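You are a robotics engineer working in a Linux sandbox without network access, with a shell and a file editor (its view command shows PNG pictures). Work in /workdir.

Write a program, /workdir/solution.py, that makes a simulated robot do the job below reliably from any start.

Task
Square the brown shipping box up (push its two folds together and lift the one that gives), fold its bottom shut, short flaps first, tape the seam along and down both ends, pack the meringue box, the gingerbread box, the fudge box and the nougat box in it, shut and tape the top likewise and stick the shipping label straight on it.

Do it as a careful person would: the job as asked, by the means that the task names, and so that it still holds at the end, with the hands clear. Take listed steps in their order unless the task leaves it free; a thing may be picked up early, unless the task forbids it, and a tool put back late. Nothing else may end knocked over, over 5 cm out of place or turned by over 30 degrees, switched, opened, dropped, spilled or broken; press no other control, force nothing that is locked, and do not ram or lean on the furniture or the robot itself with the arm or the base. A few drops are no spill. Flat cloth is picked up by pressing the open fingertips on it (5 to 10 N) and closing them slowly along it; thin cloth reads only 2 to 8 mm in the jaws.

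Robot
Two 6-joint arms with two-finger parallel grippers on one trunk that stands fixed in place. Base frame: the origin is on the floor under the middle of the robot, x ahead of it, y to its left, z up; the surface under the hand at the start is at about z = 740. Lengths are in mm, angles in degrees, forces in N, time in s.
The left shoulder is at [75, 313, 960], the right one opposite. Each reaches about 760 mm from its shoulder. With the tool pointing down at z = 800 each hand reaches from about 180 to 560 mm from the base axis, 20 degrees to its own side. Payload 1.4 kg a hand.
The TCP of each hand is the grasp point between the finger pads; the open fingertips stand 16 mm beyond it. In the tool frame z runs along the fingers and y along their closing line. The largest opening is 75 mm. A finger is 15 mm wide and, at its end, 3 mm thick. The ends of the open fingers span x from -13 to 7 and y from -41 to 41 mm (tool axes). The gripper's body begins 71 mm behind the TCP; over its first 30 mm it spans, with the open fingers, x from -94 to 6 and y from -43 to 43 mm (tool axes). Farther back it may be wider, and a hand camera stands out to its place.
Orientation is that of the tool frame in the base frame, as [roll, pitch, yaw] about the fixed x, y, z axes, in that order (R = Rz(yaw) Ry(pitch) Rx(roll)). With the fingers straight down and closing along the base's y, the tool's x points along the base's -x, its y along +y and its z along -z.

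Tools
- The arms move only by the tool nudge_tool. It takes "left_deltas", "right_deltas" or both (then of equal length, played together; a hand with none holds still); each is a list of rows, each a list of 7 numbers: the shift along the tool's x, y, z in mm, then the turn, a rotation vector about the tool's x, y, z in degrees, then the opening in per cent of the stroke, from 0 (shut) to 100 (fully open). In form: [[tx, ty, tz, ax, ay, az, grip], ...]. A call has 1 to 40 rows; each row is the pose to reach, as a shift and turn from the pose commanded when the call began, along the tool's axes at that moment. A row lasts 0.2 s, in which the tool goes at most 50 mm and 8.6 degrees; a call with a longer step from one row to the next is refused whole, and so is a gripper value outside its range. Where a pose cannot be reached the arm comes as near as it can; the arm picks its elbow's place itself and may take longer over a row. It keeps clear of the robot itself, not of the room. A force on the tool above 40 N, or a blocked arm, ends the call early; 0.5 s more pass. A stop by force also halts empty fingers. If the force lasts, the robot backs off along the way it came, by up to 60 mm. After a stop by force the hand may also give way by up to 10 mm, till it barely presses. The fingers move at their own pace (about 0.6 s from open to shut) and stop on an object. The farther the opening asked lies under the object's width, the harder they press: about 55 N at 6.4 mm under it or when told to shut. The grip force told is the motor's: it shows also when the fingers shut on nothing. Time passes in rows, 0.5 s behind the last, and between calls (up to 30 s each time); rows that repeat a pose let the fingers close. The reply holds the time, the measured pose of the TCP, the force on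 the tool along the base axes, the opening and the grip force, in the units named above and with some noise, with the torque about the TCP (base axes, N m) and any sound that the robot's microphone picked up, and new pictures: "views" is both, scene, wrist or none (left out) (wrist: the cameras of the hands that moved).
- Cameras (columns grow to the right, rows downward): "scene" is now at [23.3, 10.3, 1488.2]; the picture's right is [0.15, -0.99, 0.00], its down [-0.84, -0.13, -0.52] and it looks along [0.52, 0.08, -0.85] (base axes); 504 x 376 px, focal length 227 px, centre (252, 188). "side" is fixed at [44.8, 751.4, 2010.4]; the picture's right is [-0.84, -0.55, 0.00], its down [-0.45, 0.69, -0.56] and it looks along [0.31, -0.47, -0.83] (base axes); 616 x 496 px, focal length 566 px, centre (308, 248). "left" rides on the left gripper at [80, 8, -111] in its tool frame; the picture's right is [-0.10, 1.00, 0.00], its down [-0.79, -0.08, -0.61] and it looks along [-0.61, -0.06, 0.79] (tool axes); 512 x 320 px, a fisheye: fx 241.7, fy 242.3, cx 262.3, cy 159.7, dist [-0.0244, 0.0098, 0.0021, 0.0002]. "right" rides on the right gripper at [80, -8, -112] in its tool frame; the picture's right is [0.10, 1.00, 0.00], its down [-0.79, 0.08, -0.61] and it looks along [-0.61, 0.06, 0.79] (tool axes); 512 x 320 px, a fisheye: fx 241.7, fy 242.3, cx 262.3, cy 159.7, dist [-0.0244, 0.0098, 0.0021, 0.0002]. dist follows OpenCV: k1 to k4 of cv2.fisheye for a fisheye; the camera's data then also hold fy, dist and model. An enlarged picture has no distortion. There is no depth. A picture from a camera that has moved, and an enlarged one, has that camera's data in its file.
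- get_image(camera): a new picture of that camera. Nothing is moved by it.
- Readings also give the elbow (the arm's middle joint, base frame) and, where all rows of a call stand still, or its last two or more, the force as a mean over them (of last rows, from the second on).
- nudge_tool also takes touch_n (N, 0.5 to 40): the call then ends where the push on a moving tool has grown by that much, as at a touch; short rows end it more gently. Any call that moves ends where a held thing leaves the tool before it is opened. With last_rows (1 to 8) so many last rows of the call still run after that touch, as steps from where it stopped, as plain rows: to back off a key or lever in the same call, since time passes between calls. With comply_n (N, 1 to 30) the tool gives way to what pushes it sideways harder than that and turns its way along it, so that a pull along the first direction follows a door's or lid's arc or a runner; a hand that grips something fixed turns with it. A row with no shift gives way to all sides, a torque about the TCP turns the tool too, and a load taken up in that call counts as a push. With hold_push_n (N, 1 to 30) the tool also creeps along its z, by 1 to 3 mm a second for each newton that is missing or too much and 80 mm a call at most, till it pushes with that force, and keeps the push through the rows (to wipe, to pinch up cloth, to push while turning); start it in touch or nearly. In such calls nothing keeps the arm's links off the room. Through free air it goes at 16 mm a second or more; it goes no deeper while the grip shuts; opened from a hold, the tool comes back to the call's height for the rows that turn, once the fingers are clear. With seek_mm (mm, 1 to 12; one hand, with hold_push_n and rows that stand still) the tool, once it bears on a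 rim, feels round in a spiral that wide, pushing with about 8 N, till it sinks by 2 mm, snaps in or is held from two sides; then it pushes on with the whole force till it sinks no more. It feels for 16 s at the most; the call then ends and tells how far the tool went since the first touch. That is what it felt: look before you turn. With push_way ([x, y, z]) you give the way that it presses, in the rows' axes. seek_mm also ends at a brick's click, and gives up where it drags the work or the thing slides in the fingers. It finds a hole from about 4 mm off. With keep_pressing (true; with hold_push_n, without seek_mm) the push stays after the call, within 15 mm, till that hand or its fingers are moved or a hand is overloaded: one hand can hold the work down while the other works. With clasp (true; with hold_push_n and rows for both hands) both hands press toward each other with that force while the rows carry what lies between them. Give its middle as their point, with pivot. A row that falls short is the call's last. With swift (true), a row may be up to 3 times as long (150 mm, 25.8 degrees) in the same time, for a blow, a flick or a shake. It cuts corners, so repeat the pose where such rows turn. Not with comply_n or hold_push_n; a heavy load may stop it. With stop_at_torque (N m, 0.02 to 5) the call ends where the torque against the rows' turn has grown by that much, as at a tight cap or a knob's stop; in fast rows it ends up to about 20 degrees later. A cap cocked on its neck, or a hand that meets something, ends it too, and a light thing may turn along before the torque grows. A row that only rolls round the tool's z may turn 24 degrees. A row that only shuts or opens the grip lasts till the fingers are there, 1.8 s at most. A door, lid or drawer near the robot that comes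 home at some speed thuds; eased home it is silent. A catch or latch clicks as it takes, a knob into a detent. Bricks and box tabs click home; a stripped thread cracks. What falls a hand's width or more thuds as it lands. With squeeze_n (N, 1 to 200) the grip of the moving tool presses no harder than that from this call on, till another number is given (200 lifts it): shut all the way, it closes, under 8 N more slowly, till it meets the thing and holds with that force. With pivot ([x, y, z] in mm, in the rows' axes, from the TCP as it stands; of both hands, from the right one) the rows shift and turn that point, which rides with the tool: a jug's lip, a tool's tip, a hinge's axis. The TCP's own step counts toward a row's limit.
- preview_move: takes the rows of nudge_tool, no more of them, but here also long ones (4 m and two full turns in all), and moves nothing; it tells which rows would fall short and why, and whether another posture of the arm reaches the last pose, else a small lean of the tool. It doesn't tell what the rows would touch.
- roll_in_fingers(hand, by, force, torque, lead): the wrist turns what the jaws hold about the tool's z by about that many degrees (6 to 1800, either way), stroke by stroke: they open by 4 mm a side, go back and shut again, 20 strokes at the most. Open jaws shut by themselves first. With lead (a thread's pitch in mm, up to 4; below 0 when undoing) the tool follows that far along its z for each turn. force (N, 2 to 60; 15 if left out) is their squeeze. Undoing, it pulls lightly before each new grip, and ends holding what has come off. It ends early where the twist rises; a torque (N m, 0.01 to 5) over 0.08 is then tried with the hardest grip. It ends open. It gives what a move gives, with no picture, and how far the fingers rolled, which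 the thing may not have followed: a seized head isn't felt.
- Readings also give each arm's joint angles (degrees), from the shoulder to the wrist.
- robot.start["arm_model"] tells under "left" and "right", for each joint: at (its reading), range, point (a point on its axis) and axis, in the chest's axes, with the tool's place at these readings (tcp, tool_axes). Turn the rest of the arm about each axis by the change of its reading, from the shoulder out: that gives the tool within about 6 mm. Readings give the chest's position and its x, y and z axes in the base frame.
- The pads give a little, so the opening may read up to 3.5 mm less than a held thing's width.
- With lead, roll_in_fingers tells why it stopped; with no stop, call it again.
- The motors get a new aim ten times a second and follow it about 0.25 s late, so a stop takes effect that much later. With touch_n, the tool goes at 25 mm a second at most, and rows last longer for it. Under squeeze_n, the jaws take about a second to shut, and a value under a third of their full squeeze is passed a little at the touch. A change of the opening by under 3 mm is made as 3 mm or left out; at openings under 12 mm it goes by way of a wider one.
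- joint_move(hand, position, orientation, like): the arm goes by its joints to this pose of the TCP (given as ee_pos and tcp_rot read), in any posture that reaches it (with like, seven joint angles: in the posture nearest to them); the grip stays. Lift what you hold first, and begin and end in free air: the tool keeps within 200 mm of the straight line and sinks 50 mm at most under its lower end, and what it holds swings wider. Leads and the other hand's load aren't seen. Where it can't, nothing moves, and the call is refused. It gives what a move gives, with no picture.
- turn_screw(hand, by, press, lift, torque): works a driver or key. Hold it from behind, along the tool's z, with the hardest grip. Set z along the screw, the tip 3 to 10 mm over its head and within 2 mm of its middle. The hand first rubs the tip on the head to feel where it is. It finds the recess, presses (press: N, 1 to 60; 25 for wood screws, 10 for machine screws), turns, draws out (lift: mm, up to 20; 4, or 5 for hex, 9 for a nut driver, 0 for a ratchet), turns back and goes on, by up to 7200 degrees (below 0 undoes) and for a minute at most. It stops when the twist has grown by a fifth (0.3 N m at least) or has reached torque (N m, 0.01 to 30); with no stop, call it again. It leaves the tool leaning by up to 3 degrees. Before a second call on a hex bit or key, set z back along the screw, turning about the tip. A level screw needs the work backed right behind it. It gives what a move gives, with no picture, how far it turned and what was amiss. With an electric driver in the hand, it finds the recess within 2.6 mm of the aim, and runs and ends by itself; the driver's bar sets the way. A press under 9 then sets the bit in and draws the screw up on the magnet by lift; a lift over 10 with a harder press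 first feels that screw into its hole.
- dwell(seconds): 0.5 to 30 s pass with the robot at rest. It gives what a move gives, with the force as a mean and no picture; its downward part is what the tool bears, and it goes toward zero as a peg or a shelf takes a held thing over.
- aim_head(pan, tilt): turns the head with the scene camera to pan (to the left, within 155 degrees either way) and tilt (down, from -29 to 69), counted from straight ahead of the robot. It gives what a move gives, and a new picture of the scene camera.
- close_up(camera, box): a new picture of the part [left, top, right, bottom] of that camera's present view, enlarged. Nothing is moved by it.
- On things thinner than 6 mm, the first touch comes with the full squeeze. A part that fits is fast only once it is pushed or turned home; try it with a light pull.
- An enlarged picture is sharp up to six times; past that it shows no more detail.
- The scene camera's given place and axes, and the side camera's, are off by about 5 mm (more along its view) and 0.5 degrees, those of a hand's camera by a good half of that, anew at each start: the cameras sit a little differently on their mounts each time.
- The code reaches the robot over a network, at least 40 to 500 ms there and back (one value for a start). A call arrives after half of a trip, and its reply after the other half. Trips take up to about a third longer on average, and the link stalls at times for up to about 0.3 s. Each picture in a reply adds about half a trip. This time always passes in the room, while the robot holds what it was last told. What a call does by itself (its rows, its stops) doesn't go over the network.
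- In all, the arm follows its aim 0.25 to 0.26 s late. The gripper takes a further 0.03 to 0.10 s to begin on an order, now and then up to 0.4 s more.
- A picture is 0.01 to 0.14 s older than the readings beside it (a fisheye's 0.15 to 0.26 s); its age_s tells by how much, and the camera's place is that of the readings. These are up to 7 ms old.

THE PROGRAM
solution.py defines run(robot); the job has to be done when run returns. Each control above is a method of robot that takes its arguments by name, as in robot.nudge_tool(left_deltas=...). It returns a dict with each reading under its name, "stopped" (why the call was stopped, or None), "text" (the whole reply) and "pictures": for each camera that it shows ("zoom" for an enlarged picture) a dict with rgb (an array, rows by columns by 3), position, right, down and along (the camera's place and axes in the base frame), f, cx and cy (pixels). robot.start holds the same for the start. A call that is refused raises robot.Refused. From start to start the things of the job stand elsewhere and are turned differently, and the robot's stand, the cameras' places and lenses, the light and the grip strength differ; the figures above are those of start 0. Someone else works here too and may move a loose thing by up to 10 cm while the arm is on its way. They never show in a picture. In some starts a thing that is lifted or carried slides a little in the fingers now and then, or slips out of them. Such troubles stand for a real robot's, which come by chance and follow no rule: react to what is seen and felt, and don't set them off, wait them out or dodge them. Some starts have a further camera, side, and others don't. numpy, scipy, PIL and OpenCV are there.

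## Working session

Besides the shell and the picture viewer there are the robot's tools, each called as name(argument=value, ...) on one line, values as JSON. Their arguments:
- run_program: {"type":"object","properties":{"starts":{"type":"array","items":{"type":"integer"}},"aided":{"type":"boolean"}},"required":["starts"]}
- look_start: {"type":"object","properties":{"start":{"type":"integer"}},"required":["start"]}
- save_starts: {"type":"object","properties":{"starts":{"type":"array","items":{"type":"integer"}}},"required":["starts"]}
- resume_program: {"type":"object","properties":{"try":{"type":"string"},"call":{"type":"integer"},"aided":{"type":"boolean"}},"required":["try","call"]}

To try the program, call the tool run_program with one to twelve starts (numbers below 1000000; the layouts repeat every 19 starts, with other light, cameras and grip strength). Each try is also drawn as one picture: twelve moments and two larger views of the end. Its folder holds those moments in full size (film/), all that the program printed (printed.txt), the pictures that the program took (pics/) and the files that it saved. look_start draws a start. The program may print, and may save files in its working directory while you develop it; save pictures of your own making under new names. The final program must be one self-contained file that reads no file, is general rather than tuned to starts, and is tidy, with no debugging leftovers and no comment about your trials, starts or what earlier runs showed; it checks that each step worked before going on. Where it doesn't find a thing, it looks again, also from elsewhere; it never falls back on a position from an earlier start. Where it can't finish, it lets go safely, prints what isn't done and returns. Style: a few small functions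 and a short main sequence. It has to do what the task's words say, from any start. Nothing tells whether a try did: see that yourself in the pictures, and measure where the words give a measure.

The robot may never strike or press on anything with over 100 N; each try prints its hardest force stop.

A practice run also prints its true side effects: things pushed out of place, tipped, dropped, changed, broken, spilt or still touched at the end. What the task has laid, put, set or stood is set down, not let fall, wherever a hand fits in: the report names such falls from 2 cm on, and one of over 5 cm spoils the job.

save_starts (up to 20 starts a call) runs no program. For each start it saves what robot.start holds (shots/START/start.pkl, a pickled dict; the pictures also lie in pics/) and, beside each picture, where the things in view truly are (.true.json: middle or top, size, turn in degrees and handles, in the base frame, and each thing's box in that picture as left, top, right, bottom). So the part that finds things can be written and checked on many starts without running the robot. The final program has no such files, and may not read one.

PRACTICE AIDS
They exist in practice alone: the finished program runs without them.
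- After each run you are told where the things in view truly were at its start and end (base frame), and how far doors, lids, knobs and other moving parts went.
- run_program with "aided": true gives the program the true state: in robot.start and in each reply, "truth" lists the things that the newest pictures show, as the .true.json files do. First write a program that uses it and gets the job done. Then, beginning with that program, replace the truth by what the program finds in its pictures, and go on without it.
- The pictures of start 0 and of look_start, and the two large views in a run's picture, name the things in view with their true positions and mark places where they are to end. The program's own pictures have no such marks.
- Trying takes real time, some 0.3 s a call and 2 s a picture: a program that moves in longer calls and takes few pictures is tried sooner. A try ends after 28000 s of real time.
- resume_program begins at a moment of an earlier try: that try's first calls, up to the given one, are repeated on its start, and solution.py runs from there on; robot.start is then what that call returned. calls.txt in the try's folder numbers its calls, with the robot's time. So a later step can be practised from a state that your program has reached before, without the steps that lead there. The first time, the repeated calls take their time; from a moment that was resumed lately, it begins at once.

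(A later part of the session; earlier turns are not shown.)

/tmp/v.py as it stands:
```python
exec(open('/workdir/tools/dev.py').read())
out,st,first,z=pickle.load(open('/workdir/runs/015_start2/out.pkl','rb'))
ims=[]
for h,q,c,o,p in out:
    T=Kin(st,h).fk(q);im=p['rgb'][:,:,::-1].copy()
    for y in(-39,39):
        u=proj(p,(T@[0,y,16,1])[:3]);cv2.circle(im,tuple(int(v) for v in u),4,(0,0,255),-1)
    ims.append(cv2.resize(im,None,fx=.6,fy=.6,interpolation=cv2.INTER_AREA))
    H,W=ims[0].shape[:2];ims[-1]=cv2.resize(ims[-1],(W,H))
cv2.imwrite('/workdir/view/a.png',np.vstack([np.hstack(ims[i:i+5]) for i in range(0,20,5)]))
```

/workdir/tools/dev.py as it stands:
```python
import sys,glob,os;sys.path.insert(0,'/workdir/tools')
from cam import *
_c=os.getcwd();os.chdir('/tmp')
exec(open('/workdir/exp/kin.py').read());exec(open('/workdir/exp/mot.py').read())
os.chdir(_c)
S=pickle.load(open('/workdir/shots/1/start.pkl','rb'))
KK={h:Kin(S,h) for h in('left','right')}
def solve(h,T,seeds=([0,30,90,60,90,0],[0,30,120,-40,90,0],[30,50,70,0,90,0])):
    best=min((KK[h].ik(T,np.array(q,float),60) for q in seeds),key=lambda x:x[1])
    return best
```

```bash
cd /workdir && for s in 0 2 4 6 7; do echo "### $s"; grep -vE "^route|^calib" runs/097_start$s/log.txt | cut -c1-230 | tail -n 45; done
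```

```text
### 0
touch -10 {'left': -2.1}
landed [14.7  0.5 -9. ]
bear {'left': array([-4.3,  0.7, -3.9])}
bearing [  9.9  -0.7 -13.2]
#63 apart |  | in None None | tips [337.8  98.5 741.3] [ 359.9 -161.6  747. ] | F [-2  0 22] [-1  0 -3]
bear {'right': array([-1.5,  6.1,  2.1])}
#67 wedged |  | in None None | tips [337.8  98.4 741.4] [ 360.8 -145.5  746.7] | F [-3  1 22] [ 1 -7 -4]
bear {'right': array([-0.6,  0.6, -0.9])}
#71 wedged |  | in None None | tips [337.4  98.4 741.3] [ 360.4 -145.5  745.3] | F [-3  0 21] [ 4 -6  2]
#73 up7 |  | in None None | tips [337.9  98.3 741.6] [ 360.2 -144.9  754.4] | F [-3  0 21] [ 1 -5 -8]
#75 up15 |  | in None None | tips [337.9  98.3 741.6] [ 361.3 -142.   776.3] | F [-3  0 20] [ 0 -8 -8]
#77 up25 |  | in None None | tips [337.9  98.3 741.6] [ 364.2 -134.9  802.6] | F [-4  0 22] [ 0 -7 -9]
#79 up34 |  | in None None | tips [337.8  98.8 741.1] [ 367.9 -123.6  825. ] | F [-4  0 21] [ 0 -7 -6]
#81 up42 |  | in None None | tips [338.1  98.5 741.3] [ 373.  -106.3  847.4] | F [-3  0 21] [-1 -7 -2]
#83 held! |  | in None None | tips [338.5  98.4 741.5] [ 372.8 -104.9  848.4] | F [-3  0 20] [ 0 -6 -4]
search 17 [451.7   0.5 740. ] -20.4 0.5 0.93 17:1.49 12:1.46 7:1.36
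easiest 0 [-15, 85] 0.0
easiest 0 [-15, 85, 24] 0.0
confirm shipping box [0.8 0.5] 0.53 [0.8 0.4] 0.53
touch -10 {'left': -1.5}
bear {'left': array([ 0.3, -2.1,  1.1]), 'right': array([6.8, 5.7, 3.7])}
#107 squeeze |  | in None None | tips [504.3 183.7 739.6] [ 386.5 -144.9  793.2] | F [-9  8  4] [-9 -6  1]
#109 th25 |  | in None None | tips [504.8 182.7 740. ] [ 384.3 -139.2  806.5] | F [11  1  7] [-2 -6 -5]
#111 th40 |  | in None None | tips [505.3 182.9 739.9] [ 388.5 -121.7  839.6] | F [11  1  7] [-1 -6 -3]
#113 th55 |  | in None None | tips [504.3 183.8 738.8] [399.2 -88.4 874.6] | F [-11   5   7] [-9 -7  0]
search 55 [449.    1.3 740. ] -21.7 0.51 0.95 55:1.51 45:1.31 17:1.01
#116 th70 |  | in None None | tips [494.7 154.2 746.4] [395.3 -93.3 889.9] | F [-1  6 -1] [-3 -2 -2]
#118 th85 |  | in None None | tips [479.1 110.6 742.7] [396.  -94.3 905.7] | F [3 5 1] [-3 -2  0]
STOP stopped in row 5 (left hand): the force on the tool passed its limit at 40 N (the readings are from after the stop); the commanded pose is now the measured one [] [(array([18.1, 65.8, 62.7, 45.7, 50.2,  0.6]), array([ 2.4,  1
MISS square_up stopped in row 5 (left hand): the force on the tool passed its limit at 40 N (the readings are from after the stop); the commanded pose is now the measured one
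#122 miss! |  | in None None | tips [460.6  68.7 744. ] [397.2 -92.4 906.2] | F [ 4  0 -1] [0 0 0]
search 61 [ 407.6 -104.   740. ] -21.6 0.55 0.94 61:1.55 50:1.26 72:1.24
search 61 [ 407.8 -103.9  740. ] -21.6 0.6 0.89 61:1.60 50:1.35 96:1.30
search 61 [ 407.5 -104.2  740. ] -21.5 0.55 0.94 61:1.55 50:1.26 96:1.22
easiest 0 [-15, 85] 0.0
easiest 0 [-15, 85, 24] 0.0
confirm shipping box [0.8 0.1] 0.57 [0.8 0.1] 0.57
bear {'left': array([ -0.1, -12.3,  13.2]), 'right': array([8.2, 4. , 4.3])}
#148 squeeze |  | in None None | tips [462.5  54.9 770.5] [ 374.1 -177.   887.7] | F [-13   8   1] [-9 -2 -2]
#150 th70 |  | in None None | tips [453.3  45.2 764.8] [ 368.4 -166.6  891.8] | F [ 8 -3  0] [-2 -3 -4]
#152 th85 |  | in None None | tips [446.   25.9 767.4] [ 370.6 -154.2  897.8] | F [2 1 4] [-8 -4 -2]
#154 th100 |  | in None None | tips [435.7   7.1 763.6] [ 376.1 -144.8  891.6] | F [-2  2  4] [-9 -4 -2]
#156 th115 |  | in None None | tips [439.9  10.7 758.2] [ 382.6 -117.   876.5] | F [-13   5   3] [-8 -5  1]
#163 held! |  | in None None | tips [ 254.6  485.1 1003.9] [403.3 -73.2 849.4] | F [4 3 3] [-6 -5  7]
search 90 [ 387.5 -149.9  740. ] -22.5 0.55 0.93 90:1.55 84:1.48 96:1.46
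### 2
#78 up42 |  | in None None | tips [289.8 117.2 752.7] [355.1 -53.3 861.1] | F [ 2 -1 -1] [ 1 -1 -5]
#80 held! |  | in None None | tips [289.8 117.2 752.7] [355.4 -52.9 861.8] | F [ 1 -1 -1] [ 1 -1 -4]
search 3 [424.4  58.8 740. ] -2.4 0.5 0.91 3:1.50 7:1.37 12:1.27
MISS square_up the folds stay flat
#86 miss! |  | in None None | tips [259.6 476.6 998.6] [ 260.2 -490.4 1004.8] | F [-2 -5 -4] [-4  4 -5]
search 3 [424.3  58.9 740. ] -2.5 0.5 0.93 3:1.50 11:1.26 20:1.14
easiest 23  0.9
room [430.   48.9] -8.0 0 0
room [430.   48.9] -8.0 0 0
easiest 2 [145, 0] 1.6
easiest 12 [-30, 62, 24] 2.7
confirm shipping box [-3.   0.6] 0.45 [-2.8  0.2] 0.45
touch -10 {'left': 0.4, 'right': 0.9}
STOP None ["left hand out of reach, approached as far as the arm can: row 10 (row 10: the arm would meet the robot's body; short by 3.0 mm and 0.0 degrees)"] [(array([ 55.9,  20.5, 146.5,   1.4, 103.3, -89.8]), array([ 0.3,  3.3, 
outside [-9.2  2.1  1.6]
at [-4.4  1.2 -7.6]
at [ 5.4  3.2 -8.8]
touch -10 {'left': -2.6}
landed [ 6.4  3.4 -9.6]
STOP None ["left hand out of reach, approached as far as the arm can: row 2 (row 2: the arm would meet the robot's body; short by 3.0 mm and 1.0 degrees)"] [(array([ 51.9,  22.6, 143.4,   2.8, 102.5, -93.8]), array([-0.2,  2.5,  1
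bear {'left': array([-0.9, -0.4, -0.1])}
bearing [ 6.2  3.3 -9.1]
#120 apart |  | in None None | tips [300.9 127.5 743.8] [ 384.9 -123.4  749.5] | F [-1 -1 -1] [ 0  0 -2]
bear {'right': array([-5.3, 18.8,  6.4])}
#124 wedged |  | in None None | tips [301.4 126.9 744. ] [376.7 -72.9 761.2] | F [ 0 -1 -2] [ 0 -2 -5]
bear {'right': array([-8.8, 16.1,  1.4])}
#128 wedged |  | in None None | tips [302.1 126.4 744.7] [362.6 -69.1 754. ] | F [ 0 -1 -1] [ 5 -2 -3]
#130 up7 |  | in None None | tips [302.1 126.4 744.7] [361.3 -67.5 766.1] | F [ 0 -1 -2] [ 0 -4 -6]
#132 up15 |  | in None None | tips [302.1 126.4 744.7] [361.3 -63.9 788.4] | F [-1 -1 -1] [ 0 -4 -8]
#134 up25 |  | in None None | tips [302.1 126.4 744.7] [362.6 -55.5 814.1] | F [-1 -1  0] [ 0 -4 -6]
#136 up34 |  | in None None | tips [302.3 126.6 744.8] [364.3 -45.2 834.6] | F [-1  0 -1] [ 1 -5 -6]
#138 up42 |  | in None None | tips [302.3 126.6 744.8] [362.1 -28.8 854.7] | F [ 0 -1 -2] [ 0 -5 -4]
#140 held! |  | in None None | tips [302.8 126.  745.1] [362.9 -27.2 857.2] | F [ 1  0 -2] [-1 -4 -4]
search 17 [434.8  90.9 740. ] -10.1 0.48 0.92 17:1.47 12:1.45 7:1.37
easiest 15 [35, 92] 24.6
easiest 0 [-15, 85, 24] 0.0
confirm shipping box [-0.   0.5] 0.5 [0.1 0.7] 0.5
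STOP stopped in row 3 (left hand): the arm was blocked (hand on something outside); the commanded pose is now the measured one [] [(array([ 2.1, 61.6, 57.6, 61.3, 89.9, -4.9]), array([ -0.5,  11.1,   4.4, -15.5,   2.2,  -0.9]), [-
MISS square_up stopped in row 3 (left hand): the arm was blocked (hand on something outside); the commanded pose is now the measured one
GAVE UP
== None withdraw call 153 t=284 18:13
#154 miss! |  | in None None | tips [497.5 281.7 814.2] [388.2 -80.8 810.8] | F [2 0 2] [0 0 0]
UNREACH 1 left 0 [ 2.3 56.5 36.9 87.7 89.  -4.7]
UNREACH 2 left 0 [ 2.3 57.8 31.6 91.6 89.  -4.7]
UNREACH 3 left 2 [ 2.3 60.6 23.6 96.9 89.  -4.7]
### 4
#73 up7 |  | in None None | tips [284.   45.3 755.6] [ 361.7 -182.6  754.8] | F [ 1 -4  0] [ 0 -5 -7]
#75 up15 |  | in None None | tips [284.4  47.1 757.4] [ 365.5 -179.1  776.4] | F [-1 -2  2] [ 1 -5 -6]
#77 up25 |  | in None None | tips [286.6  49.8 762.4] [ 371.1 -173.1  800.4] | F [-1 -1  6] [ 3 -5 -8]
#79 up34 |  | in None None | tips [289.2  53.4 767.9] [ 373.6 -166.2  820.1] | F [-3  0  8] [ 3 -7 -9]
#81 up42 |  | in None None | tips [291.5  57.6 772. ] [ 376.8 -159.5  834.4] | F [-4  1 11] [ 4 -8 -9]
#83 held! |  | in None None | tips [291.5  57.1 772.7] [ 376.1 -158.9  835.4] | F [-4  2 11] [ 3 -9 -9]
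search 3 [403.7  -6.2 740. ] -1.8 0.49 0.92 3:1.49 7:1.37 12:1.25
MISS square_up the folds stay flat
#90 miss! |  | in None None | tips [253.4 469.5 998.6] [ 260.5 -490.5 1001.8] | F [ 0  0 -4] [ 0  2 -4]
search 3 [403.7  -6.3 740. ] -1.7 0.49 0.91 3:1.49 11:1.28 20:1.07
easiest 17  0.5
room [405.  -16.3] 0.0 4 0
room [405.  -16.3] 0.0 4 0
easiest 0 [155, 0] 0.0
easiest 0 [-30, 85, 24] 0.0
confirm shipping box [-1.4  0.6] 0.43 [-1.4  0.4] 0.43
touch -10 {'left': -0.4, 'right': -0.2}
STOP None ["left hand out of reach, approached as far as the arm can: row 6 (row 6: the arm would meet the robot's body; short by 6.0 mm and 1.0 degrees)"] [(array([ 65.8,  25.7, 134.7,  10.8, 102.2, -90.7]), array([ 4.4,  2.5,  3
outside [9.1 2.7 6. ]
STOP None ["left hand out of reach, approached as far as the arm can: row 1 (row 1: the arm would meet the robot's body; short by 9.0 mm and 1.0 degrees)"] [(array([ 64.1,  26.2, 133.8,  10.8, 102. , -92.3]), array([ 2.8,  3. ,  2
at [8.7 3.4 5.7]
STOP None ["left hand out of reach, approached as far as the arm can: row 1 (row 1: the arm would meet the robot's body; short by 6.0 mm and 1.0 degrees)"] [(array([ 62.2,  26.8, 132.5,  11. , 101.8, -94.3]), array([ 0.9,  3.5,  1
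at [8.5 3.7 5.2]
touch -10 {'left': 7.7}
landed [19.1  2.2  2.7]
STOP None ["left hand out of reach, approached as far as the arm can: row 4 (row 4: the arm would meet the robot's body; short by 5.0 mm and 1.0 degrees)"] [(array([ 61.6,  26. , 131.8,  12. , 104.3, -94.9]), array([-0. ,  2.5,  0
STOP None ["left hand out of reach, approached as far as the arm can: row 3 (row 3: the arm would meet the robot's body; short by 12.0 mm and 2.0 degrees)"] [(array([ 61.6,  26. , 131.8,  12. , 104.3, -94.9]), array([-0.7,  2.8,  
bear {'left': array([-0.8,  0.3, -1. ])}
bearing [18.3  2.   2.3]
#120 apart |  | in None None | tips [291.4  59.1 754.4] [ 370.4 -190.3  748.2] | F [ 1 -4  0] [ 2  0 -2]
bear {'right': array([2.3, 6.8, 1.7])}
#124 wedged |  | in None None | tips [292.9  65.5 754.9] [ 372.7 -169.4  750.2] | F [ 0 -2  0] [-5 -6 -1]
bear {'right': array([-4.4,  6.4, -1. ])}
#128 wedged |  | in None None | tips [293.2  64.2 754.7] [ 365.5 -166.1  747.6] | F [ 0 -3 -1] [ 8 -6  2]
#130 up7 |  | in None None | tips [293.   66.4 756. ] [ 362.3 -165.1  752.7] | F [-1 -2  1] [ 0 -4 -9]
#132 up15 |  | in None None | tips [293.1  66.9 761.8] [ 361.4 -163.6  771.6] | F [-4  0  7] [  2  -6 -10]
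#134 up25 |  | in None None | tips [293.   67.9 767.6] [ 361.6 -161.7  791.6] | F [-5  2 13] [  2  -6 -11]
#136 up34 |  | in None None | tips [293.2  68.9 772.5] [ 362.5 -158.   807.3] | F [-9  3 17] [  2  -9 -12]
#138 up42 |  | in None None | tips [294.   69.8 777. ] [ 363.  -155.2  821. ] | F [-11   3  21] [  2 -13 -13]
#140 held! |  | in None None | tips [295.3  69.7 778.1] [ 363.4 -155.   822.7] | F [-11   4  20] [  2 -12 -12]
search 3 [414.5   1.1 740. ] -3.5 0.49 0.92 3:1.49 7:1.37 12:1.23
MISS square_up the folds stay flat
GAVE UP
== None withdraw call 146 t=215 18:13
#147 miss! |  | in None None | tips [253.6 469.4 998.2] [ 262.4 -491.4 1000.4] | F [ 1 -1 -4] [ 1  2 -5]
### 6
search 3 [433.8 -52.1 740. ] -18.7 0.47 0.92 3:1.47 11:1.25 20:1.13
easiest 4  0.2
room [455.  -22.1] 0.0 26 0
easiest 0 [0, 75] 0.0
confirm shipping box [0.1 0.5] 0.56 [0.1 0.5] 0.56
touch -10 {'left': 0.9, 'right': -0.2}
#111 slid! |  | in None None | tips [453.8  40.1 752.2] [467.9 -79.9 753.3] | F [ 4 -8  6] [-10  -4   4]
search 3 [441.1 -40.4 740. ] -13.4 0.48 0.93 3:1.48
room [455.  -22.1] 0.0 31 0
easiest 0 [0, 75] 0.0
confirm shipping box [0.3 0.1] 0.56 [0.4 0.3] 0.56
touch -10 {'left': 0.4, 'right': -0.2}
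#130 slid! |  | in None None | tips [453.8  41.  751.4] [469.9 -79.6 753.7] | F [ 5 -8  6] [-6 -2  4]
search 3 [441.3 -40.5 740. ] -13.3 0.48 0.93 3:1.48
easiest 2 [145, 0] 1.6
easiest 0 [-30, 85, 24] 0.0
confirm shipping box [0.8 1. ] 0.44 [0.9 1. ] 0.44
touch -10 {'left': 2.4, 'right': -0.4}
outside [-14.    0.7  -8.5]
at [-3.3  0.2 -7.9]
at [ 8.3  0.2 -8.3]
touch -10 {'left': -2.1}
landed [16.3  0.  -8.3]
bear {'left': array([-3.7, -1. , -4.7])}
bearing [ 11.3  -2.6 -14.5]
#163 apart |  | in None None | tips [336.6  43.3 740.4] [ 370.4 -213.5  749.8] | F [-5  0 24] [ 0  0 -3]
bear {'right': array([ 1.8, -1.6,  2.7])}
#167 wedged |  | in None None | tips [336.6  43.2 740.7] [ 373.4 -206.3  750.6] | F [-3  2 23] [-3 -3 -5]
bear {'right': array([-0. , -1.6,  1.8])}
#171 wedged |  | in None None | tips [336.4  43.5 740.4] [ 373.5 -207.1  751.2] | F [-3  1 24] [ 1 -2 -3]
#173 up7 |  | in None None | tips [336.4  43.5 740.4] [ 373.1 -205.   763.5] | F [-4  1 22] [ 0 -3 -6]
#175 up15 |  | in None None | tips [336.8  43.4 740.6] [ 373.7 -201.8  785.4] | F [-4  2 24] [ 0 -5 -6]
#177 up25 |  | in None None | tips [336.8  43.4 740.6] [ 376.6 -192.3  812. ] | F [-4  2 23] [-1 -6 -6]
#179 up34 |  | in None None | tips [337.1  43.6 740.7] [ 378.8 -178.   835.1] | F [-4  0 23] [ 0 -5 -5]
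#181 up42 |  | in None None | tips [336.9  43.9 740.1] [ 382.9 -162.7  854.6] | F [-4  2 22] [ 0 -5 -4]
#183 held! |  | in None None | tips [337.1  43.5 740.5] [ 382.9 -162.   855.1] | F [-4  2 22] [ 0 -5 -4]
search 17 [455.7 -50.6 740. ] -16.8 0.49 0.93 17:1.48 12:1.37 7:1.32
easiest 22 [-38, 54] 26.4
easiest 0 [-15, 85, 24] 0.0
confirm shipping box [ 0.5 -0.2] 0.5 [ 0.5 -0. ] 0.5
STOP stopped in row 5 (left hand): the force on the tool passed its limit at 40 N (the readings are from after the stop); the commanded pose is now the measured one [] [(array([ 22.1,  35.6, 122.2, -18.2,  94.7,  11.7]), array([ -
MISS square_up stopped in row 5 (left hand): the force on the tool passed its limit at 40 N (the readings are from after the stop); the commanded pose is now the measured one
GAVE UP
== None withdraw call 201 t=316 18:14
#202 miss! |  | in None None | tips [469.3 151.3 752.8] [ 392.7 -216.2  787.3] | F [ 0 -1 -1] [0 0 0]
### 7
#75 up7 |  | in None None | tips [404.3 193.9 738.5] [426.5  13.5 781.9] | F [-4  0 23] [ 0 -1 -3]
#77 up15 |  | in None None | tips [403.9 194.1 737.9] [432.   20.4 804.4] | F [-3  1 24] [ 0 -2 -4]
#79 up25 |  | in None None | tips [403.7 194.6 737.9] [432.6  32.  831.8] | F [-4  0 25] [ 0  0 -5]
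#81 up34 |  | in None None | tips [403.7 194.6 737.9] [433.8  44.3 853.9] | F [-5  1 24] [ 0 -1 -5]
#83 up42 |  | in None None | tips [403.5 194.  737.9] [435.2  59.5 874.3] | F [-3  1 24] [-6 -5 -2]
#85 held! |  | in None None | tips [403.9 194.1 738.2] [434.6  59.1 874.9] | F [-4  1 24] [-6 -4 -2]
search 3 [533.6 140.5 740. ] -13.6 0.51 0.94 3:1.51 7:1.39 12:1.27
MISS square_up the folds stay flat
#91 miss! |  | in None None | tips [260.9 482.1 999. ] [ 254.2 -495.8  993.3] | F [ 1 -1 -5] [ 0  1 -4]
search 3 [533.4 140.3 740. ] -13.6 0.51 0.93 3:1.51 11:1.30 20:1.13
easiest 42  9.0
room [480.   90.3] -8.0 54 7
easiest 8 [-35, 66] 4.3
confirm shipping box [ 0.6 -0.7] 0.52 [ 0.6 -0.8] 0.52
touch -10 {'left': 0.1, 'right': 2.1}
#107 slid! |  | in None None | tips [459.3 162.8 752.7] [436.4  31.3 752.3] | F [8 4 7] [5 5 6]
search 3 [491.6 100.1 740. ] -6.1 0.45 0.92 3:1.45
room [480.   90.3] -8.0 13 8
easiest 6 [125, 0] 4.8
easiest 15 [-30, 54, 24] 3.3
confirm shipping box [-0.1  0.5] 0.4 [-0.5  0.6] 0.41
touch -10 {'left': 0.5, 'right': -0.1}
outside [-11.9  -0.2  -7.2]
at [-2.9 -0.8 -7.7]
at [ 7.8  0.2 -8.2]
touch -10 {'left': -2.9}
landed [13.7 -0.1 -9.4]
bear {'left': array([-3.6, -0.5, -3.4])}
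bearing [  8.3  -1.4 -14.2]
#137 apart |  | in None None | tips [374.3 171.6 738.8] [443.  -80.6 747.2] | F [-3  1 22] [ 3  1 -2]
bear {'right': array([-4.6, 21.3,  7.4])}
#141 wedged |  | in None None | tips [375.6 171.4 739.3] [436.6 -15.2 767.4] | F [-3  0 22] [-1 -2 -5]
bear {'right': array([-9.1, 23.4,  3.7])}
#145 wedged |  | in None None | tips [375.  171.1 739.1] [413.7  -2.7 759.1] | F [-2  1 22] [-4 -4 -1]
#147 up7 |  | in None None | tips [375.1 171.4 739.3] [423.2   6.2 780.7] | F [-4  0 23] [ 1 -1 -5]
#149 up15 |  | in None None | tips [375.1 171.4 739.3] [425.6  12.4 804.4] | F [-3 -1 22] [ 0 -2 -5]
#151 up25 |  | in None None | tips [375.1 171.4 739.3] [425.7  23.  830.9] | F [-2  0 22] [ 0 -2 -4]
#153 up34 |  | in None None | tips [375.1 171.4 739.3] [425.5  34.9 851.6] | F [-3  0 21] [ 1  0 -6]
#155 up42 |  | in None None | tips [375.3 171.6 739. ] [427.   48.6 869.2] | F [-3  0 22] [ 2 -1 -6]
#157 held! |  | in None None | tips [375.3 171.6 739. ] [426.5  49.  870.3] | F [-3  0 22] [ 1  0 -4]
search 3 [513.9 141.4 740. ] -21.4 0.52 0.93 3:1.52 7:1.39 12:1.27
MISS square_up the folds stay flat
GAVE UP
== None withdraw call 162 t=306 18:14
#163 miss! |  | in None None | tips [261.  482.4 997.8] [ 259.7 -499.7 1001.7] | F [ 1  0 -4] [ 0  1 -5]
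```

```bash
cd /workdir && cat exp/x1.py; cat exp/dev.py; cat tools/v.py; head -c 1500 runs/097_start20/log.txt
```

```text
def trunk(g,side,seed,secs):
    arm=g.arms[side];rnd=np.random.default_rng(seed);out=[];t0=_time.time();w=WAYS[side]
    g.swing({side:np.array([-5.,0,100,55,90,0])});g.anchor(side);base=inv(arm.chain(arm.told)[0])
    def gap(T): return clearance(carried(T,BULK),TRUNK)
    while _time.time()-t0<secs:
        T=hand((rnd.uniform(150,380),w*rnd.uniform(-80,500),rnd.uniform(740,900)),rnd.uniform(-110,110),rnd.uniform(20,90),rnd.choice([0,0,90,-90,rnd.uniform(-180,180)]),rnd.uniform(-15,15))
        d=np.array([-1.,0,0]) if rnd.random()<.7 else np.array([0,0,-1.])
        if not 25<gap(T)<45 or gap(frame(50*d)@T)>3: continue
        Ts=[frame(3*i*d)@T for i in range(30)]
        qs=[arm.solve(Ts[i]) for i in (0,20)]
        if any(b>0 or np.minimum(q-arm.limits[0],arm.limits[1]-q).min()<6 for q,b in qs): continue
        rows=[arm.chain(q)[0] for q in np.linspace(arm.told,qs[0][0],9)[1:-1]]+[P@shift(z=-TIP) for P in Ts]
        try: r=g.robot.preview_move(**{side+'_deltas':[[*D[:3,3].tolist(),*rotvec(D).tolist(),100 if len(out)%2 else 0] for D in (base@P for P in rows)]})
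        except g.robot.Refused as e: log('ref',e);continue
        out.append((side,T,d,qs[0][0],{k:v for k,v in r.items() if k!='pictures'}))
    pickle.dump(out,open('trunk.pkl','wb'));log(len(out),out[0][-1])
def vise(g):
    left=g.arms['left']
    def rep(tag):
        T,R=left.chain(left.told)[0],left.chain(left.read)[0]
        log(tag,'q',left.goal,'lag',left.told-left.read,np.round(apart(T,R),1),g.last['left_force'],g.last['left_wrist_torque'])
    lift_gun(g);g.travel({'right':SWAP@g.arms['right'].grasp});hand_over(g,'right',shift(-12)@VISE);g.park('right')
    for x,beta,tau in ((330,35,0),(450,0,0),(400,20,20),(400,20,-20),(330,0,25),(330,0,0),(300,0,0),(330,-15,0)):
        S=shift(x,0,1130)@turn(X,beta)@turn(Y,tau)@frame(FREE,SWAP[:3,:3])
        try:
            log('---',x,beta,tau);g.travel({'left':S@left.grasp});rep('travel');g.settle('left');rep('settle')
            for dz in (10,-10): g.move({'left':shift(z=dz)@g.goal('left')},30);rep('dz')
        except Miss as e: log('MISS',e)
    g.park('left')
EXP={20:(1,trunk,'left',1,240),39:(1,trunk,'right',2,240),17:(3,vise),10:(3,vise)}

# ---- dev helpers
import pickle,os,time as _time
np.set_printoptions(precision=1,suppress=True,linewidth=200)
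LOG=open('log.txt','w');ALL=set();CUR=[''];NOPIC=[False]
def log(*a): print(*a,file=LOG,flush=True)
def things(r): return {t['name'].replace('brown shipping box','').strip():t for t in r.get('truth',[])}
class Counted:
    def __init__(s,robot,n=0): s._r,s.n,s.start,s.Refused=robot,n,robot.start,robot.Refused
    def __getattr__(s,k):
        f=getattr(s._r,k)
        def g(**a):
            s.n+=1;r=f(**a)
            for l in r['text'].splitlines():
                if 'heard' in l and 'rip' not in l: log('  #%d'%s.n,l)
            return r
        return g
def dev(g,tag,P=None,rad=240):
    if NOPIC[0] or not('!' in tag or CUR[0] in ALL): return
    if BOX not in g.places: return
    if P is None: P=g.places[BOX][:3,3]*(1,1,0)+(0,0,850)
    if isinstance(P,str): r={};im=g.look(g.pose(P)[:3,3],45 if rad==240 else rad,P)['rgb'][:,:,::-1].copy()
    else:
        p=g.side or g.camera;P=np.array(P,float);size=np.array(p['rgb'].shape[1::-1])
        half=np.minimum(size/size[1]*rad*scale(p,P),size/2).astype(int);m=np.clip(project(p,P),half,size-half).astype(int)
        r=g.robot.close_up(camera='side' if g.side else 'scene',box=np.r_[m-half,m+half].tolist());im=r['pictures']['zoom']['rgb'][:,:,::-1].copy()
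    os.makedirs('s',exist_ok=True)
    cv2.putText(im,'%d %s'%(g.robot.n,tag),(4,22),0,.7,(0,255,255),2);cv2.imwrite('s/%04d.png'%g.robot.n,im)
    t=things(r)
    if g.arms['right'].thing==GUN:
        log('   gun',(g.pose('right')@inv(g.arms['right'].grasp))[:3,3],at(g.pose('right'),g.arms['right'].point),'box',g.places[BOX][:3,3],[{a:b for a,b in v.items() if a in('centre','top','handles','yaw','tilt')} for k,v in t.items() if 'gun' in k])
    log('#%d'%g.robot.n,tag,'|',' '.join(f"{''.join(w[0] for w in k.split())}={v['now']:.0f}" for k,v in sorted(t.items()) if 'now' in v and abs(v['now'])>1.6),'| in',t.get('inside',{}).get('top'),t.get('inside',{}).get('yaw'),'| tips',g.pose('left')[:3,3],g.pose('right')[:3,3],'| F',np.round(g.last['left_force']).astype(int),np.round(g.last['right_force']).astype(int))
def save(g,name):
    os.makedirs('ck',exist_ok=True)
    pickle.dump(({n:(dict((k,tuple(s)) for k,s in v.items()) if n=='shapes' else v) for n,v in vars(g).items() if n not in('robot','arms')},{h:vars(a) for h,a in g.arms.items()},g.robot.n),open(f'ck/{name}.pkl','wb'))
def load(robot,path):
    G,A,n=pickle.load(open(path,'rb'))
    g=Rig.__new__(Rig);vars(g).update(G);g.robot=Counted(robot,n);g.arms={};g.shapes={k:Shape(*s) for k,s in g.shapes.items()}
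    for h in A: g.arms[h]=Arm.__new__(Arm);vars(g.arms[h]).update(A[h])
    return g
UN=[0]
def unreach(*a):
    UN[0]+=1
    if UN[0]<4 or UN[0]%20==0: log('UNREACH',UN[0],*a)
_attempt,_Rig,_steps=attempt,Rig.__init__,list(STEPS)
def attempt(g,step,*a):
    i=next((i for i,s in enumerate(_steps) if s[1:]==(step,*a) and i>getattr(g,'done',-1)),None);CUR[0]=step.__name__;UN[0]=0
    if i is not None: save(g,'%02d'%i)
    log('==',i,step.__name__,'call',g.robot.n,'t=%.0f'%g.last['time'],_time.strftime('%H:%M'))
    if i is not None and _time.time()>DEADLINE: log('DEADLINE');raise SystemExit
    r=_attempt(g,step,*a)
    if r: log('GAVE UP')
    if i is not None: g.done=i
    if i==len(_steps)-1 and not r: log('ALL DONE t=%.0f'%g.last['time'],_time.strftime('%H:%M'))
    return r
NO=int(os.getcwd().split('start')[-1].split('_')[0]) if 'start' in os.getcwd() else -1
_calibrate=calibrate
def calibrate(g,side):
    f='/workdir/cache/%d_%s.npy'%(NO,side)
    if os.path.exists(f): g.arms[side].error=np.load(f);return
    _calibrate(g,side);np.save(f,g.arms[side].error)
for _i in (1,2): _steps[_i]=(_steps[_i][0],calibrate,_steps[_i][2])
_withdraw=Rig.withdraw
def withdraw(g): dev(g,'miss!');_withdraw(g)
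Rig.withdraw=withdraw
_run=run
def run(robot):
    global STEPS
    if RESUME and robot.start['time']>1:
        R=RESUME[NO] if isinstance(RESUME,dict) else RESUME
        g=load(robot,'/workdir/runs/%s/ck/%02d.pkl'%R);STEPS=_steps[R[1]:LAST+1];Rig.__init__=lambda s,r:vars(s).update(vars(g))
    else:
        STEPS=_steps[:LAST+1];robot=Counted(robot)
        if NO in EXP: STEPS=_steps[:EXP[NO][0]]+[('exp',*EXP[NO][1:])]
        def init(s,r): _Rig(s,r);s.side=r.start['pictures'].get('side')
        Rig.__init__=init
    _run(robot)
RESUME,LAST,EXP=None,99,{}
def tries(n):
    global TRIES
    TRIES=n
import glob,pickle,sys,time,json,os
for f in sorted(glob.glob('/workdir/src/[a-y]_*.py')): exec(compile(open(f).read(),f,'exec'))
np.set_printoptions(precision=1,suppress=True,linewidth=200)
def loadpic(f):
    p=json.load(open(f[:-4]+'.json'));p={k:(np.array(v) if isinstance(v,list) else v) for k,v in p.items()};p['rgb']=cv2.imread(f)[:,:,::-1].copy();return p
def draw(p,lines,T=np.eye(4),blocks=(),im=None,k=1,col=(0,255,0)):
    if im is None: im=cv2.resize(p['rgb'][:,:,::-1],None,fx=k,fy=k,interpolation=cv2.INTER_CUBIC)
    P,_=dotted(lines,4);P=at(T,P);P=P[~hidden(p,P,[(T@B,h) for B,h in blocks])]
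    for u in (project(p,P)+.5)*k-.5:
        if 0<=u[0]<im.shape[1]-1 and 0<=u[1]<im.shape[0]-1: im[int(u[1]+.5),int(u[0]+.5)]=col
    return im
def sheet(ims,cols,f='/workdir/view/a.png'):
    H=max(i.shape[0] for i in ims);W=max(i.shape[1] for i in ims);ims=[np.pad(i,((0,H-i.shape[0]),(0,W-i.shape[1]),(0,0))) for i in ims]
    ims+=[ims[0]*0]*(-len(ims)%cols);cv2.imwrite(f,np.vstack([np.hstack(ims[i:i+cols]) for i in range(0,len(ims),cols)]))
def things(r): return {t['name'].replace('brown shipping box','').strip():t for t in r.get('truth',[])}
== 0 look_round call 0 t=0 18:09
search 3 [482.   95.2 740. ] -0.5 0.49 0.89 3:1.49
search 3 [480.7  96.3 740. ] -0.6 0.52 0.83 3:1.52
search 3 [481.9  95.4 740. ] -0.5 0.49 0.9 3:1.49
camera z -7.20105050136101
found shipping label [586.4 393.1 815. ] 179.7 0.78 0.97
found tape gun [ 399.1 -220.   769. ] -2.3 0.74 0.88
found meringue box [413.2 331.5 740. ] 10.3 0.73 0.87
found gingerbread box [406.  502.1 740. ] -45.9 0.73 0.89
found fudge box [ 489.8 -373.8  740. ] -86.4 0.52 0.89
found nougat box [ 376.6 -409.8  740. ] 130.0 0.69 0.97
== None trunk call 17 t=6 18:10
373 {'stopped': None, 'text': "left hand would fall short: row 25, 26, 27, 28, 29, 30, 31, 32, 33, 34, 35, 36, 37 (row 25: the arm would meet the robot's body; short by 3.0 mm and 0.0 degrees; no clear posture reaches the last pose from here; it does with the tool turned by [-9.0, 28.0, 5.0] degrees about the base axes)", 'left hand would fall short': "row 25, 26, 27, 28, 29, 30, 31, 32, 33, 34, 35, 36, 37 (row 25: the arm would meet the robot's body; short by 3.0 mm and 0.0 degrees; no clear posture reaches the last pose from here; it does with the tool turned by [-9.0, 28.0, 5.0] degrees about the base axes)"}
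```

```bash
cd /workdir && for s in 17 10; do echo "### $s"; cut -c1-260 runs/097_start$s/log.txt | tail -n 60; done; for d in runs/097*; do echo $d $(grep -E "^==" $d/log.txt | sed -n '1p;$p' | cut -c1-60); done
```

```text
### 17
== 0 look_round call 0 t=0 18:09
search 3 [469.3 -61.7 740. ] 15.6 0.47 0.89 3:1.47
search 3 [469.  -61.7 740. ] 15.0 0.48 0.83 3:1.48
search 3 [469.4 -61.7 740. ] 15.7 0.47 0.9 3:1.47
camera z -5.914544793033201
found shipping label [608.9 223.  815. ] 166.7 0.79 0.96
found tape gun [ 489.6 -313.4  769. ] -7.9 0.72 0.83
found meringue box [383.  214.2 740. ] -66.5 0.55 0.8
found gingerbread box [446.1 360.3 740. ] -174.8 0.69 0.79
found fudge box [ 444.5 -461.9  740. ] -11.6 0.52 0.79
found nougat box [692.4 229.2 740. ] 75.7 0.62 0.82
== 1 calibrate call 16 t=7 18:09
== 2 calibrate call 16 t=7 18:09
== None vise call 16 t=7 18:09
found tape gun [ 489.2 -313.1  769. ] -7.9 0.74 0.82
easiest 0  0.0
confirm tape gun [ 0.2 -2.5] 0.82 [ 0.1 -2.4] 0.82
see gun right [-5.4  2.6 -3.2] [ 0.  -0.  -2.6] 0.79
STOP stopped in row 5 (left hand): the arm was blocked; the commanded pose is now the measured one [] [(array([ 32.7, -24.1, 141.2, -30.9,  33.9, -87.7]), array([ 0.6, -1.3, -3.3, -8.9,  0.9, -3.3]), [-1.4, 1.0, -0.4]), (array([ 23.5,  -1.1, 125.8, -34.5,  42.
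MISS vise stopped in row 5 (left hand): the arm was blocked; the commanded pose is now the measured one
#49 miss! |  | in None None | tips [ 317.2   -5.8 1130.1] [ 369.3   10.2 1128.3] | F [0 0 0] [ 0 -1 -2]
route left 15 (np.float64(3.9955619721629745), 24) 98.3160407074732 12.764686352011125
STOP stopped in row 13 (left hand): the force on the tool passed its limit at 40 N (the readings are from after the stop); the commanded pose is now the measured one [] [(array([-42.,   0.,  95.,  75.,  90.,   0.]), array([-63.5,   7.8,  -9. ,  52. ,  57.2,  6
MISS vise stopped in row 13 (left hand): the force on the tool passed its limit at 40 N (the readings are from after the stop); the commanded pose is now the measured one
GAVE UP
== None withdraw call 54 t=93 18:11
#55 miss! |  | in None None | tips [ 376.7    6.1 1164.2] [ 410.3    8.4 1134.4] | F [ 0 -1 -2] [-1  3  2]
STOP stopped in row 18 (left hand): the force on the tool passed its limit at 40 N (the readings are from after the stop); the commanded pose is now the measured one [] [(array([ 24.1,   9.9,  43.7,  58.5,  26.5, -68.3]), array([ -1.8,  -1.3, -15.4,  -7.1,  -4
MISS withdraw stopped in row 18 (left hand): the force on the tool passed its limit at 40 N (the readings are from after the stop); the commanded pose is now the measured one
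#60 miss! |  | in None None | tips [ 390.5   -7.9 1220.1] [ 423.3   -2.3 1184.6] | F [ 1  1 -1] [-1 -2  0]
anchor refused
anchor refused
anchor refused
anchor refused
anchor refused
anchor refused
MISS withdraw the right arm is stuck
GAVE UP
== 8 put_gun call 72 t=111 18:11
easiest 0  0.0
route left 16 (np.float64(1.3906061413867246), 29) -15.639240102447157 -32.81529052910803
STOP stopped in row 13 (left hand): the arm was blocked; the commanded pose is now the measured one [] [(array([ 33.2, -22.4, 141.5, -33.1,  34.7, -89.9]), array([ -5.1, -14.5,  75.2, -96.3, -15. , -13.8]), [-4.0, 5.4, -13.0])]
MISS put_gun stopped in row 13 (left hand): the arm was blocked; the commanded pose is now the measured one
#75 miss! |  | in None None | tips [ 317.2   -0.7 1285. ] [ 363.4    9.5 1262.1] | F [ 4 -1  4] [-2 -3  0]
anchor refused
anchor refused
anchor refused
anchor refused
anchor refused
anchor refused
MISS put_gun the right arm is stuck
GAVE UP
### 10
search 3 [271.8  67.3 740. ] 8.6 0.39 0.9 3:1.39
search 3 [270.   66.6 740. ] 8.5 0.32 0.95 3:1.32
camera z -5.88379534647072
found shipping label [478.7 345.7 815. ] -8.9 0.86 0.96
found tape gun [ 342.1 -278.   769. ] -3.6 0.72 0.84
found meringue box [214.8 355.  740. ] -93.2 0.73 0.87
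found gingerbread box [300.2 458.7 740. ] -172.3 0.79 0.82
found fudge box [ 318.1 -429.6  740. ] 59.3 0.53 0.85
found nougat box [ 212.3 -407.6  740. ] -57.8 0.72 0.97
== 1 calibrate call 17 t=5 18:09
== 2 calibrate call 17 t=5 18:09
== None vise call 17 t=5 18:09
found tape gun [ 342.2 -278.2  769. ] -3.7 0.73 0.84
easiest 0  0.0
confirm tape gun [-0.2 -2.9] 0.81 [-0.1 -3. ] 0.81
see gun right [-7.   2.3 -0.6] [-0.   0.6 -3.2] 0.81
--- 330 35 0
UNREACH 1 left travel [  36.6  -10.7   99.1   49.3   47.9 -129.4] 0
travel q [  36.6  -10.7   99.1   49.3   47.9 -117. ] lag [ 0.5 -0.6 -2.7 -4.4  1.1 -3.8] [40.9 10.7] [-5.1, 4.5, -11.9] [-0.15, 0.52, 0.0]
settle q [  36.6  -10.7   99.1   49.3   47.9 -117. ] lag [-0.3 -2.3 -0.4 -6.7 -0.7 -3.7] [42.2 12.2] [3.7, -3.1, 2.2] [0.07, 0.59, 0.12]
UNREACH 2 left 0 [  36.6  -10.4   97.6   50.5   47.9 -117. ]
UNREACH 3 left 0 [  36.6  -10.1   96.2   51.6   47.9 -117. ]
dz q [  36.6  -10.1   96.2   51.6   47.9 -117. ] lag [-0.3 -0.2 -3.3 -4.1 -0.7 -3.7] [42.8 10.4] [-7.4, 1.4, -10.2] [-0.06, 0.42, 0.06]
dz q [  36.6  -10.7   99.    49.4   47.9 -117. ] lag [-0.2 -2.5 -0.5 -7.6 -0.7 -3.7] [47.  13.3] [5.6, -2.7, 1.1] [0.08, 0.62, 0.05]
--- 450 0 0
travel q [ 20.7   5.8 119.2 -36.8  19.8 -92. ] lag [-0.5 -0.4 -0.6 -9.2 -1.3 -3. ] [37.5 13.2] [-0.8, -2.2, 1.3] [0.06, 0.6, 0.08]
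settle q [ 20.7   5.8 119.2 -36.8  19.8 -92. ] lag [-0.3 -2.3 -0.7 -7.9 -0.5 -5. ] [50.1 15.7] [4.1, -3.4, -2.1] [0.09, 0.73, 0.09]
dz q [ 20.7   5.  117.7 -34.4  19.8 -92. ] lag [-0.2 -3.1 -3.1 -5.1 -0.5 -5. ] [64.8 16.1] [-1.8, -0.7, -9.6] [0.03, 0.48, 0.1]
dz q [ 20.7   5.8 119.2 -36.7  19.8 -92. ] lag [-0.2 -0.6 -0.6 -8.2 -0.5 -5. ] [36.7 14.2] [0.0, -1.1, 0.3] [0.09, 0.78, 0.01]
--- 400 20 20
travel q [  26.5   -2.2   98.9   30.5   31.9 -106.1] lag [ 0.5 -3.1 -3.  -4.6  0.3 -4.4] [60.6 14.6] [0.8, -0.8, -9.1] [-0.12, 0.52, -0.04]
settle q [  26.5   -2.2   98.9   30.5   31.9 -106.1] lag [ 0.6 -3.  -0.7 -7.4 -1.6 -2.9] [53.4 13.9] [8.6, -1.3, 1.0] [0.12, 0.48, 0.05]
dz q [  26.5   -1.9   96.3   32.8   31.9 -106.1] lag [ 0.6 -1.2 -2.5 -5.3 -1.5 -3. ] [47.2 11.9] [-4.8, 2.1, -9.9] [0.02, 0.36, 0.09]
dz q [  26.5   -2.2   98.8   30.5   31.9 -106.1] lag [ 0.5 -2.9 -0.4 -8.2 -1.7 -3.4] [53.  14.6] [9.3, -0.5, 0.0] [0.11, 0.51, 0.01]
--- 400 20 -20
travel q [  24.4   -3.3  107.6   25.    30.2 -117. ] lag [-0.2 -3.2 -0.5 -8.4 -2.2 -4.5] [56.2 16.2] [8.5, -3.7, 0.0] [0.09, 0.7, 0.16]
settle q [  24.4   -3.3  107.6   25.    30.2 -117. ] lag [-0.2 -3.  -2.2 -6.  -0.1 -4.1] [58.4 14.9] [3.7, -2.8, -7.0] [-0.1, 0.54, -0.07]
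dz q [  24.4   -3.3  105.4   27.3   30.2 -117. ] lag [-0.2 -3.  -3.2 -4.7 -0.3 -4.1] [61.8 14.6] [0.4, -1.6, -9.4] [-0.09, 0.44, -0.09]
dz q [  24.4   -3.3  107.6   25.1   30.2 -117. ] lag [-0.1 -2.8 -0.2 -7.8 -0.4 -4.1] [47.5 14.4] [7.6, -0.7, 0.2] [0.03, 0.72, -0.05]
--- 330 0 25
travel q [ 30.1 -19.8 135.7 -27.7  29.3 -67. ] lag [ 0.4 -2.5 -0.4 -9.5 -0.6 -2.3] [52.7 14.4] [7.0, -2.0, -0.9] [0.1, 0.56, 0.14]
settle q [ 30.1 -19.8 135.7 -27.7  29.3 -67. ] lag [-0.  -0.5 -2.8 -6.8 -0.4 -4.5] [50.2 14.2] [-6.8, 3.2, -7.1] [0.03, 0.55, 0.08]
dz q [ 30.1 -20.3 133.7 -25.2  29.3 -67. ] lag [-0.1 -2.4 -3.1 -6.  -0.5 -4.4] [61.3 15.4] [0.5, 0.3, -9.9] [-0.02, 0.47, 0.05]
dz q [ 30.1 -19.8 135.7 -27.7  29.3 -67. ] lag [-0.1 -0.4 -0.4 -9.  -0.6 -4.4] [38.5 13.8] [-0.4, 0.4, -0.1] [0.07, 0.76, 0.02]
--- 330 0 0
travel q [ 30.7 -19.2 140.9 -33.5  29.9 -92. ] lag [ 0.5 -0.6 -0.3 -9.3  0.6 -5.3] [41.6 14.9] [1.2, 1.3, 0.1] [0.11, 0.77, -0.05]
settle q [ 30.7 -19.2 140.9 -33.5  29.9 -92. ] lag [ 0.4 -2.1 -0.4 -8.6 -0.9 -4.8] [50.2 15.5] [5.6, -2.2, -0.9] [0.11, 0.73, 0.06]
dz q [ 30.7 -20.  139.1 -30.8  29.9 -92. ] lag [ 0.4 -2.8 -3.2 -5.1 -0.5 -4.8] [63.3 15.5] [1.5, -0.7, -10.4] [-0.01, 0.45, 0.08]
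dz q [ 30.7 -19.2 140.9 -33.5  29.9 -92. ] lag [ 0.3 -0.6 -0.1 -9.  -0.5 -4.8] [39.4 14.2] [-0.1, 0.6, 0.8] [0.13, 0.76, 0.05]
--- 300 0 0
travel q [ 34.8 -26.  144.9 -30.6  33.9 -92. ] lag [ 0.6 -2.3 -0.  -5.5  1.3 -4.6] [38.1 11.9] [6.5, -2.3, -1.8] [-0.02, 0.42, -0.03]
settle q [ 34.8 -26.  144.9 -30.6  33.9 -92. ] lag [-0.1 -2.3 -2.6 -6.4  0.5 -4.7] [60.2 15.4] [1.4, -0.6, -9.7] [-0.06, 0.47, -0.1]
dz q [ 34.8 -26.7 142.9 -27.9  33.9 -92. ] lag [ 0.  -2.3 -3.1 -5.9  0.5 -4.7] [62.6 15.4] [0.7, -1.2, -10.6] [-0.03, 0.53, -0.09]
dz q [ 34.8 -26.  144.9 -30.6  33.9 -92. ] lag [ 0.1 -0.6 -0.4 -9.1  0.4 -4.7] [42.5 14.1] [-0.6, 0.0, 0.2] [0.12, 0.73, 0.02]
--- 330 -15 0
travel q [ 31.9  -4.4 150.7 -84.8  34.  -69.6] lag [-0.3 -0.7 -0.3 -8.8  0.7 -2.7] [39.9 12.2] [0.0, -2.4, 0.2] [0.07, 0.57, 0.01]
settle q [ 31.9  -4.4 150.7 -84.8  34.  -69.6] lag [ 0.3 -0.7 -2.3 -7.7  1.4 -4.7] [50.  14.9] [-0.9, 2.6, -5.1] [0.01, 0.56, -0.11]
dz q [ 31.9  -6.5 149.5 -81.5  34.  -69.6] lag [ 0.3 -2.7 -2.3 -7.7  1.4 -4.7] [63.6 16.8] [1.0, 1.1, -8.4] [0.19, 0.71, -0.1]
dz q [ 31.9  -4.4 150.7 -84.8  34.  -69.6] lag [ 0.3 -1.4 -0.4 -7.   1.4 -4.7] [40.9 13. ] [-0.4, 0.0, -0.3] [0.02, 0.54, -0.07]
route left 19 (np.float64(1.2265007376545043), 35) 104.9834501770712 9.523506493058292
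runs/097_start0 == 0 look_round call 0 t=0 18:09 == 3 square_up call 15 t=6 18:10
runs/097_start10 == 0 look_round call 0 t=0 18:09 == None vise call 17 t=5 18:09
runs/097_start14 == 0 look_round call 0 t=0 18:08 == 3 square_up call 15 t=7 18:09
runs/097_start15 == 0 look_round call 0 t=0 18:09 == 3 square_up call 15 t=5 18:09
runs/097_start17 == 0 look_round call 0 t=0 18:09 == 8 put_gun call 72 t=111 18:11
runs/097_start2 == 0 look_round call 0 t=0 18:09 == None withdraw call 153 t=284 18:13
runs/097_start20 == 0 look_round call 0 t=0 18:09 == None trunk call 17 t=6 18:10
runs/097_start39 == 0 look_round call 0 t=0 18:09 == None trunk call 17 t=5 18:10
runs/097_start4 == 0 look_round call 0 t=0 18:09 == None withdraw call 146 t=215 18:13
runs/097_start6 == 0 look_round call 0 t=0 18:09 == None withdraw call 201 t=316 18:14
runs/097_start7 == 0 look_round call 0 t=0 18:09 == None withdraw call 162 t=306 18:14
runs/097_start8 == 0 look_round call 0 t=0 18:09 == 3 square_up call 80 t=122 18:11
```

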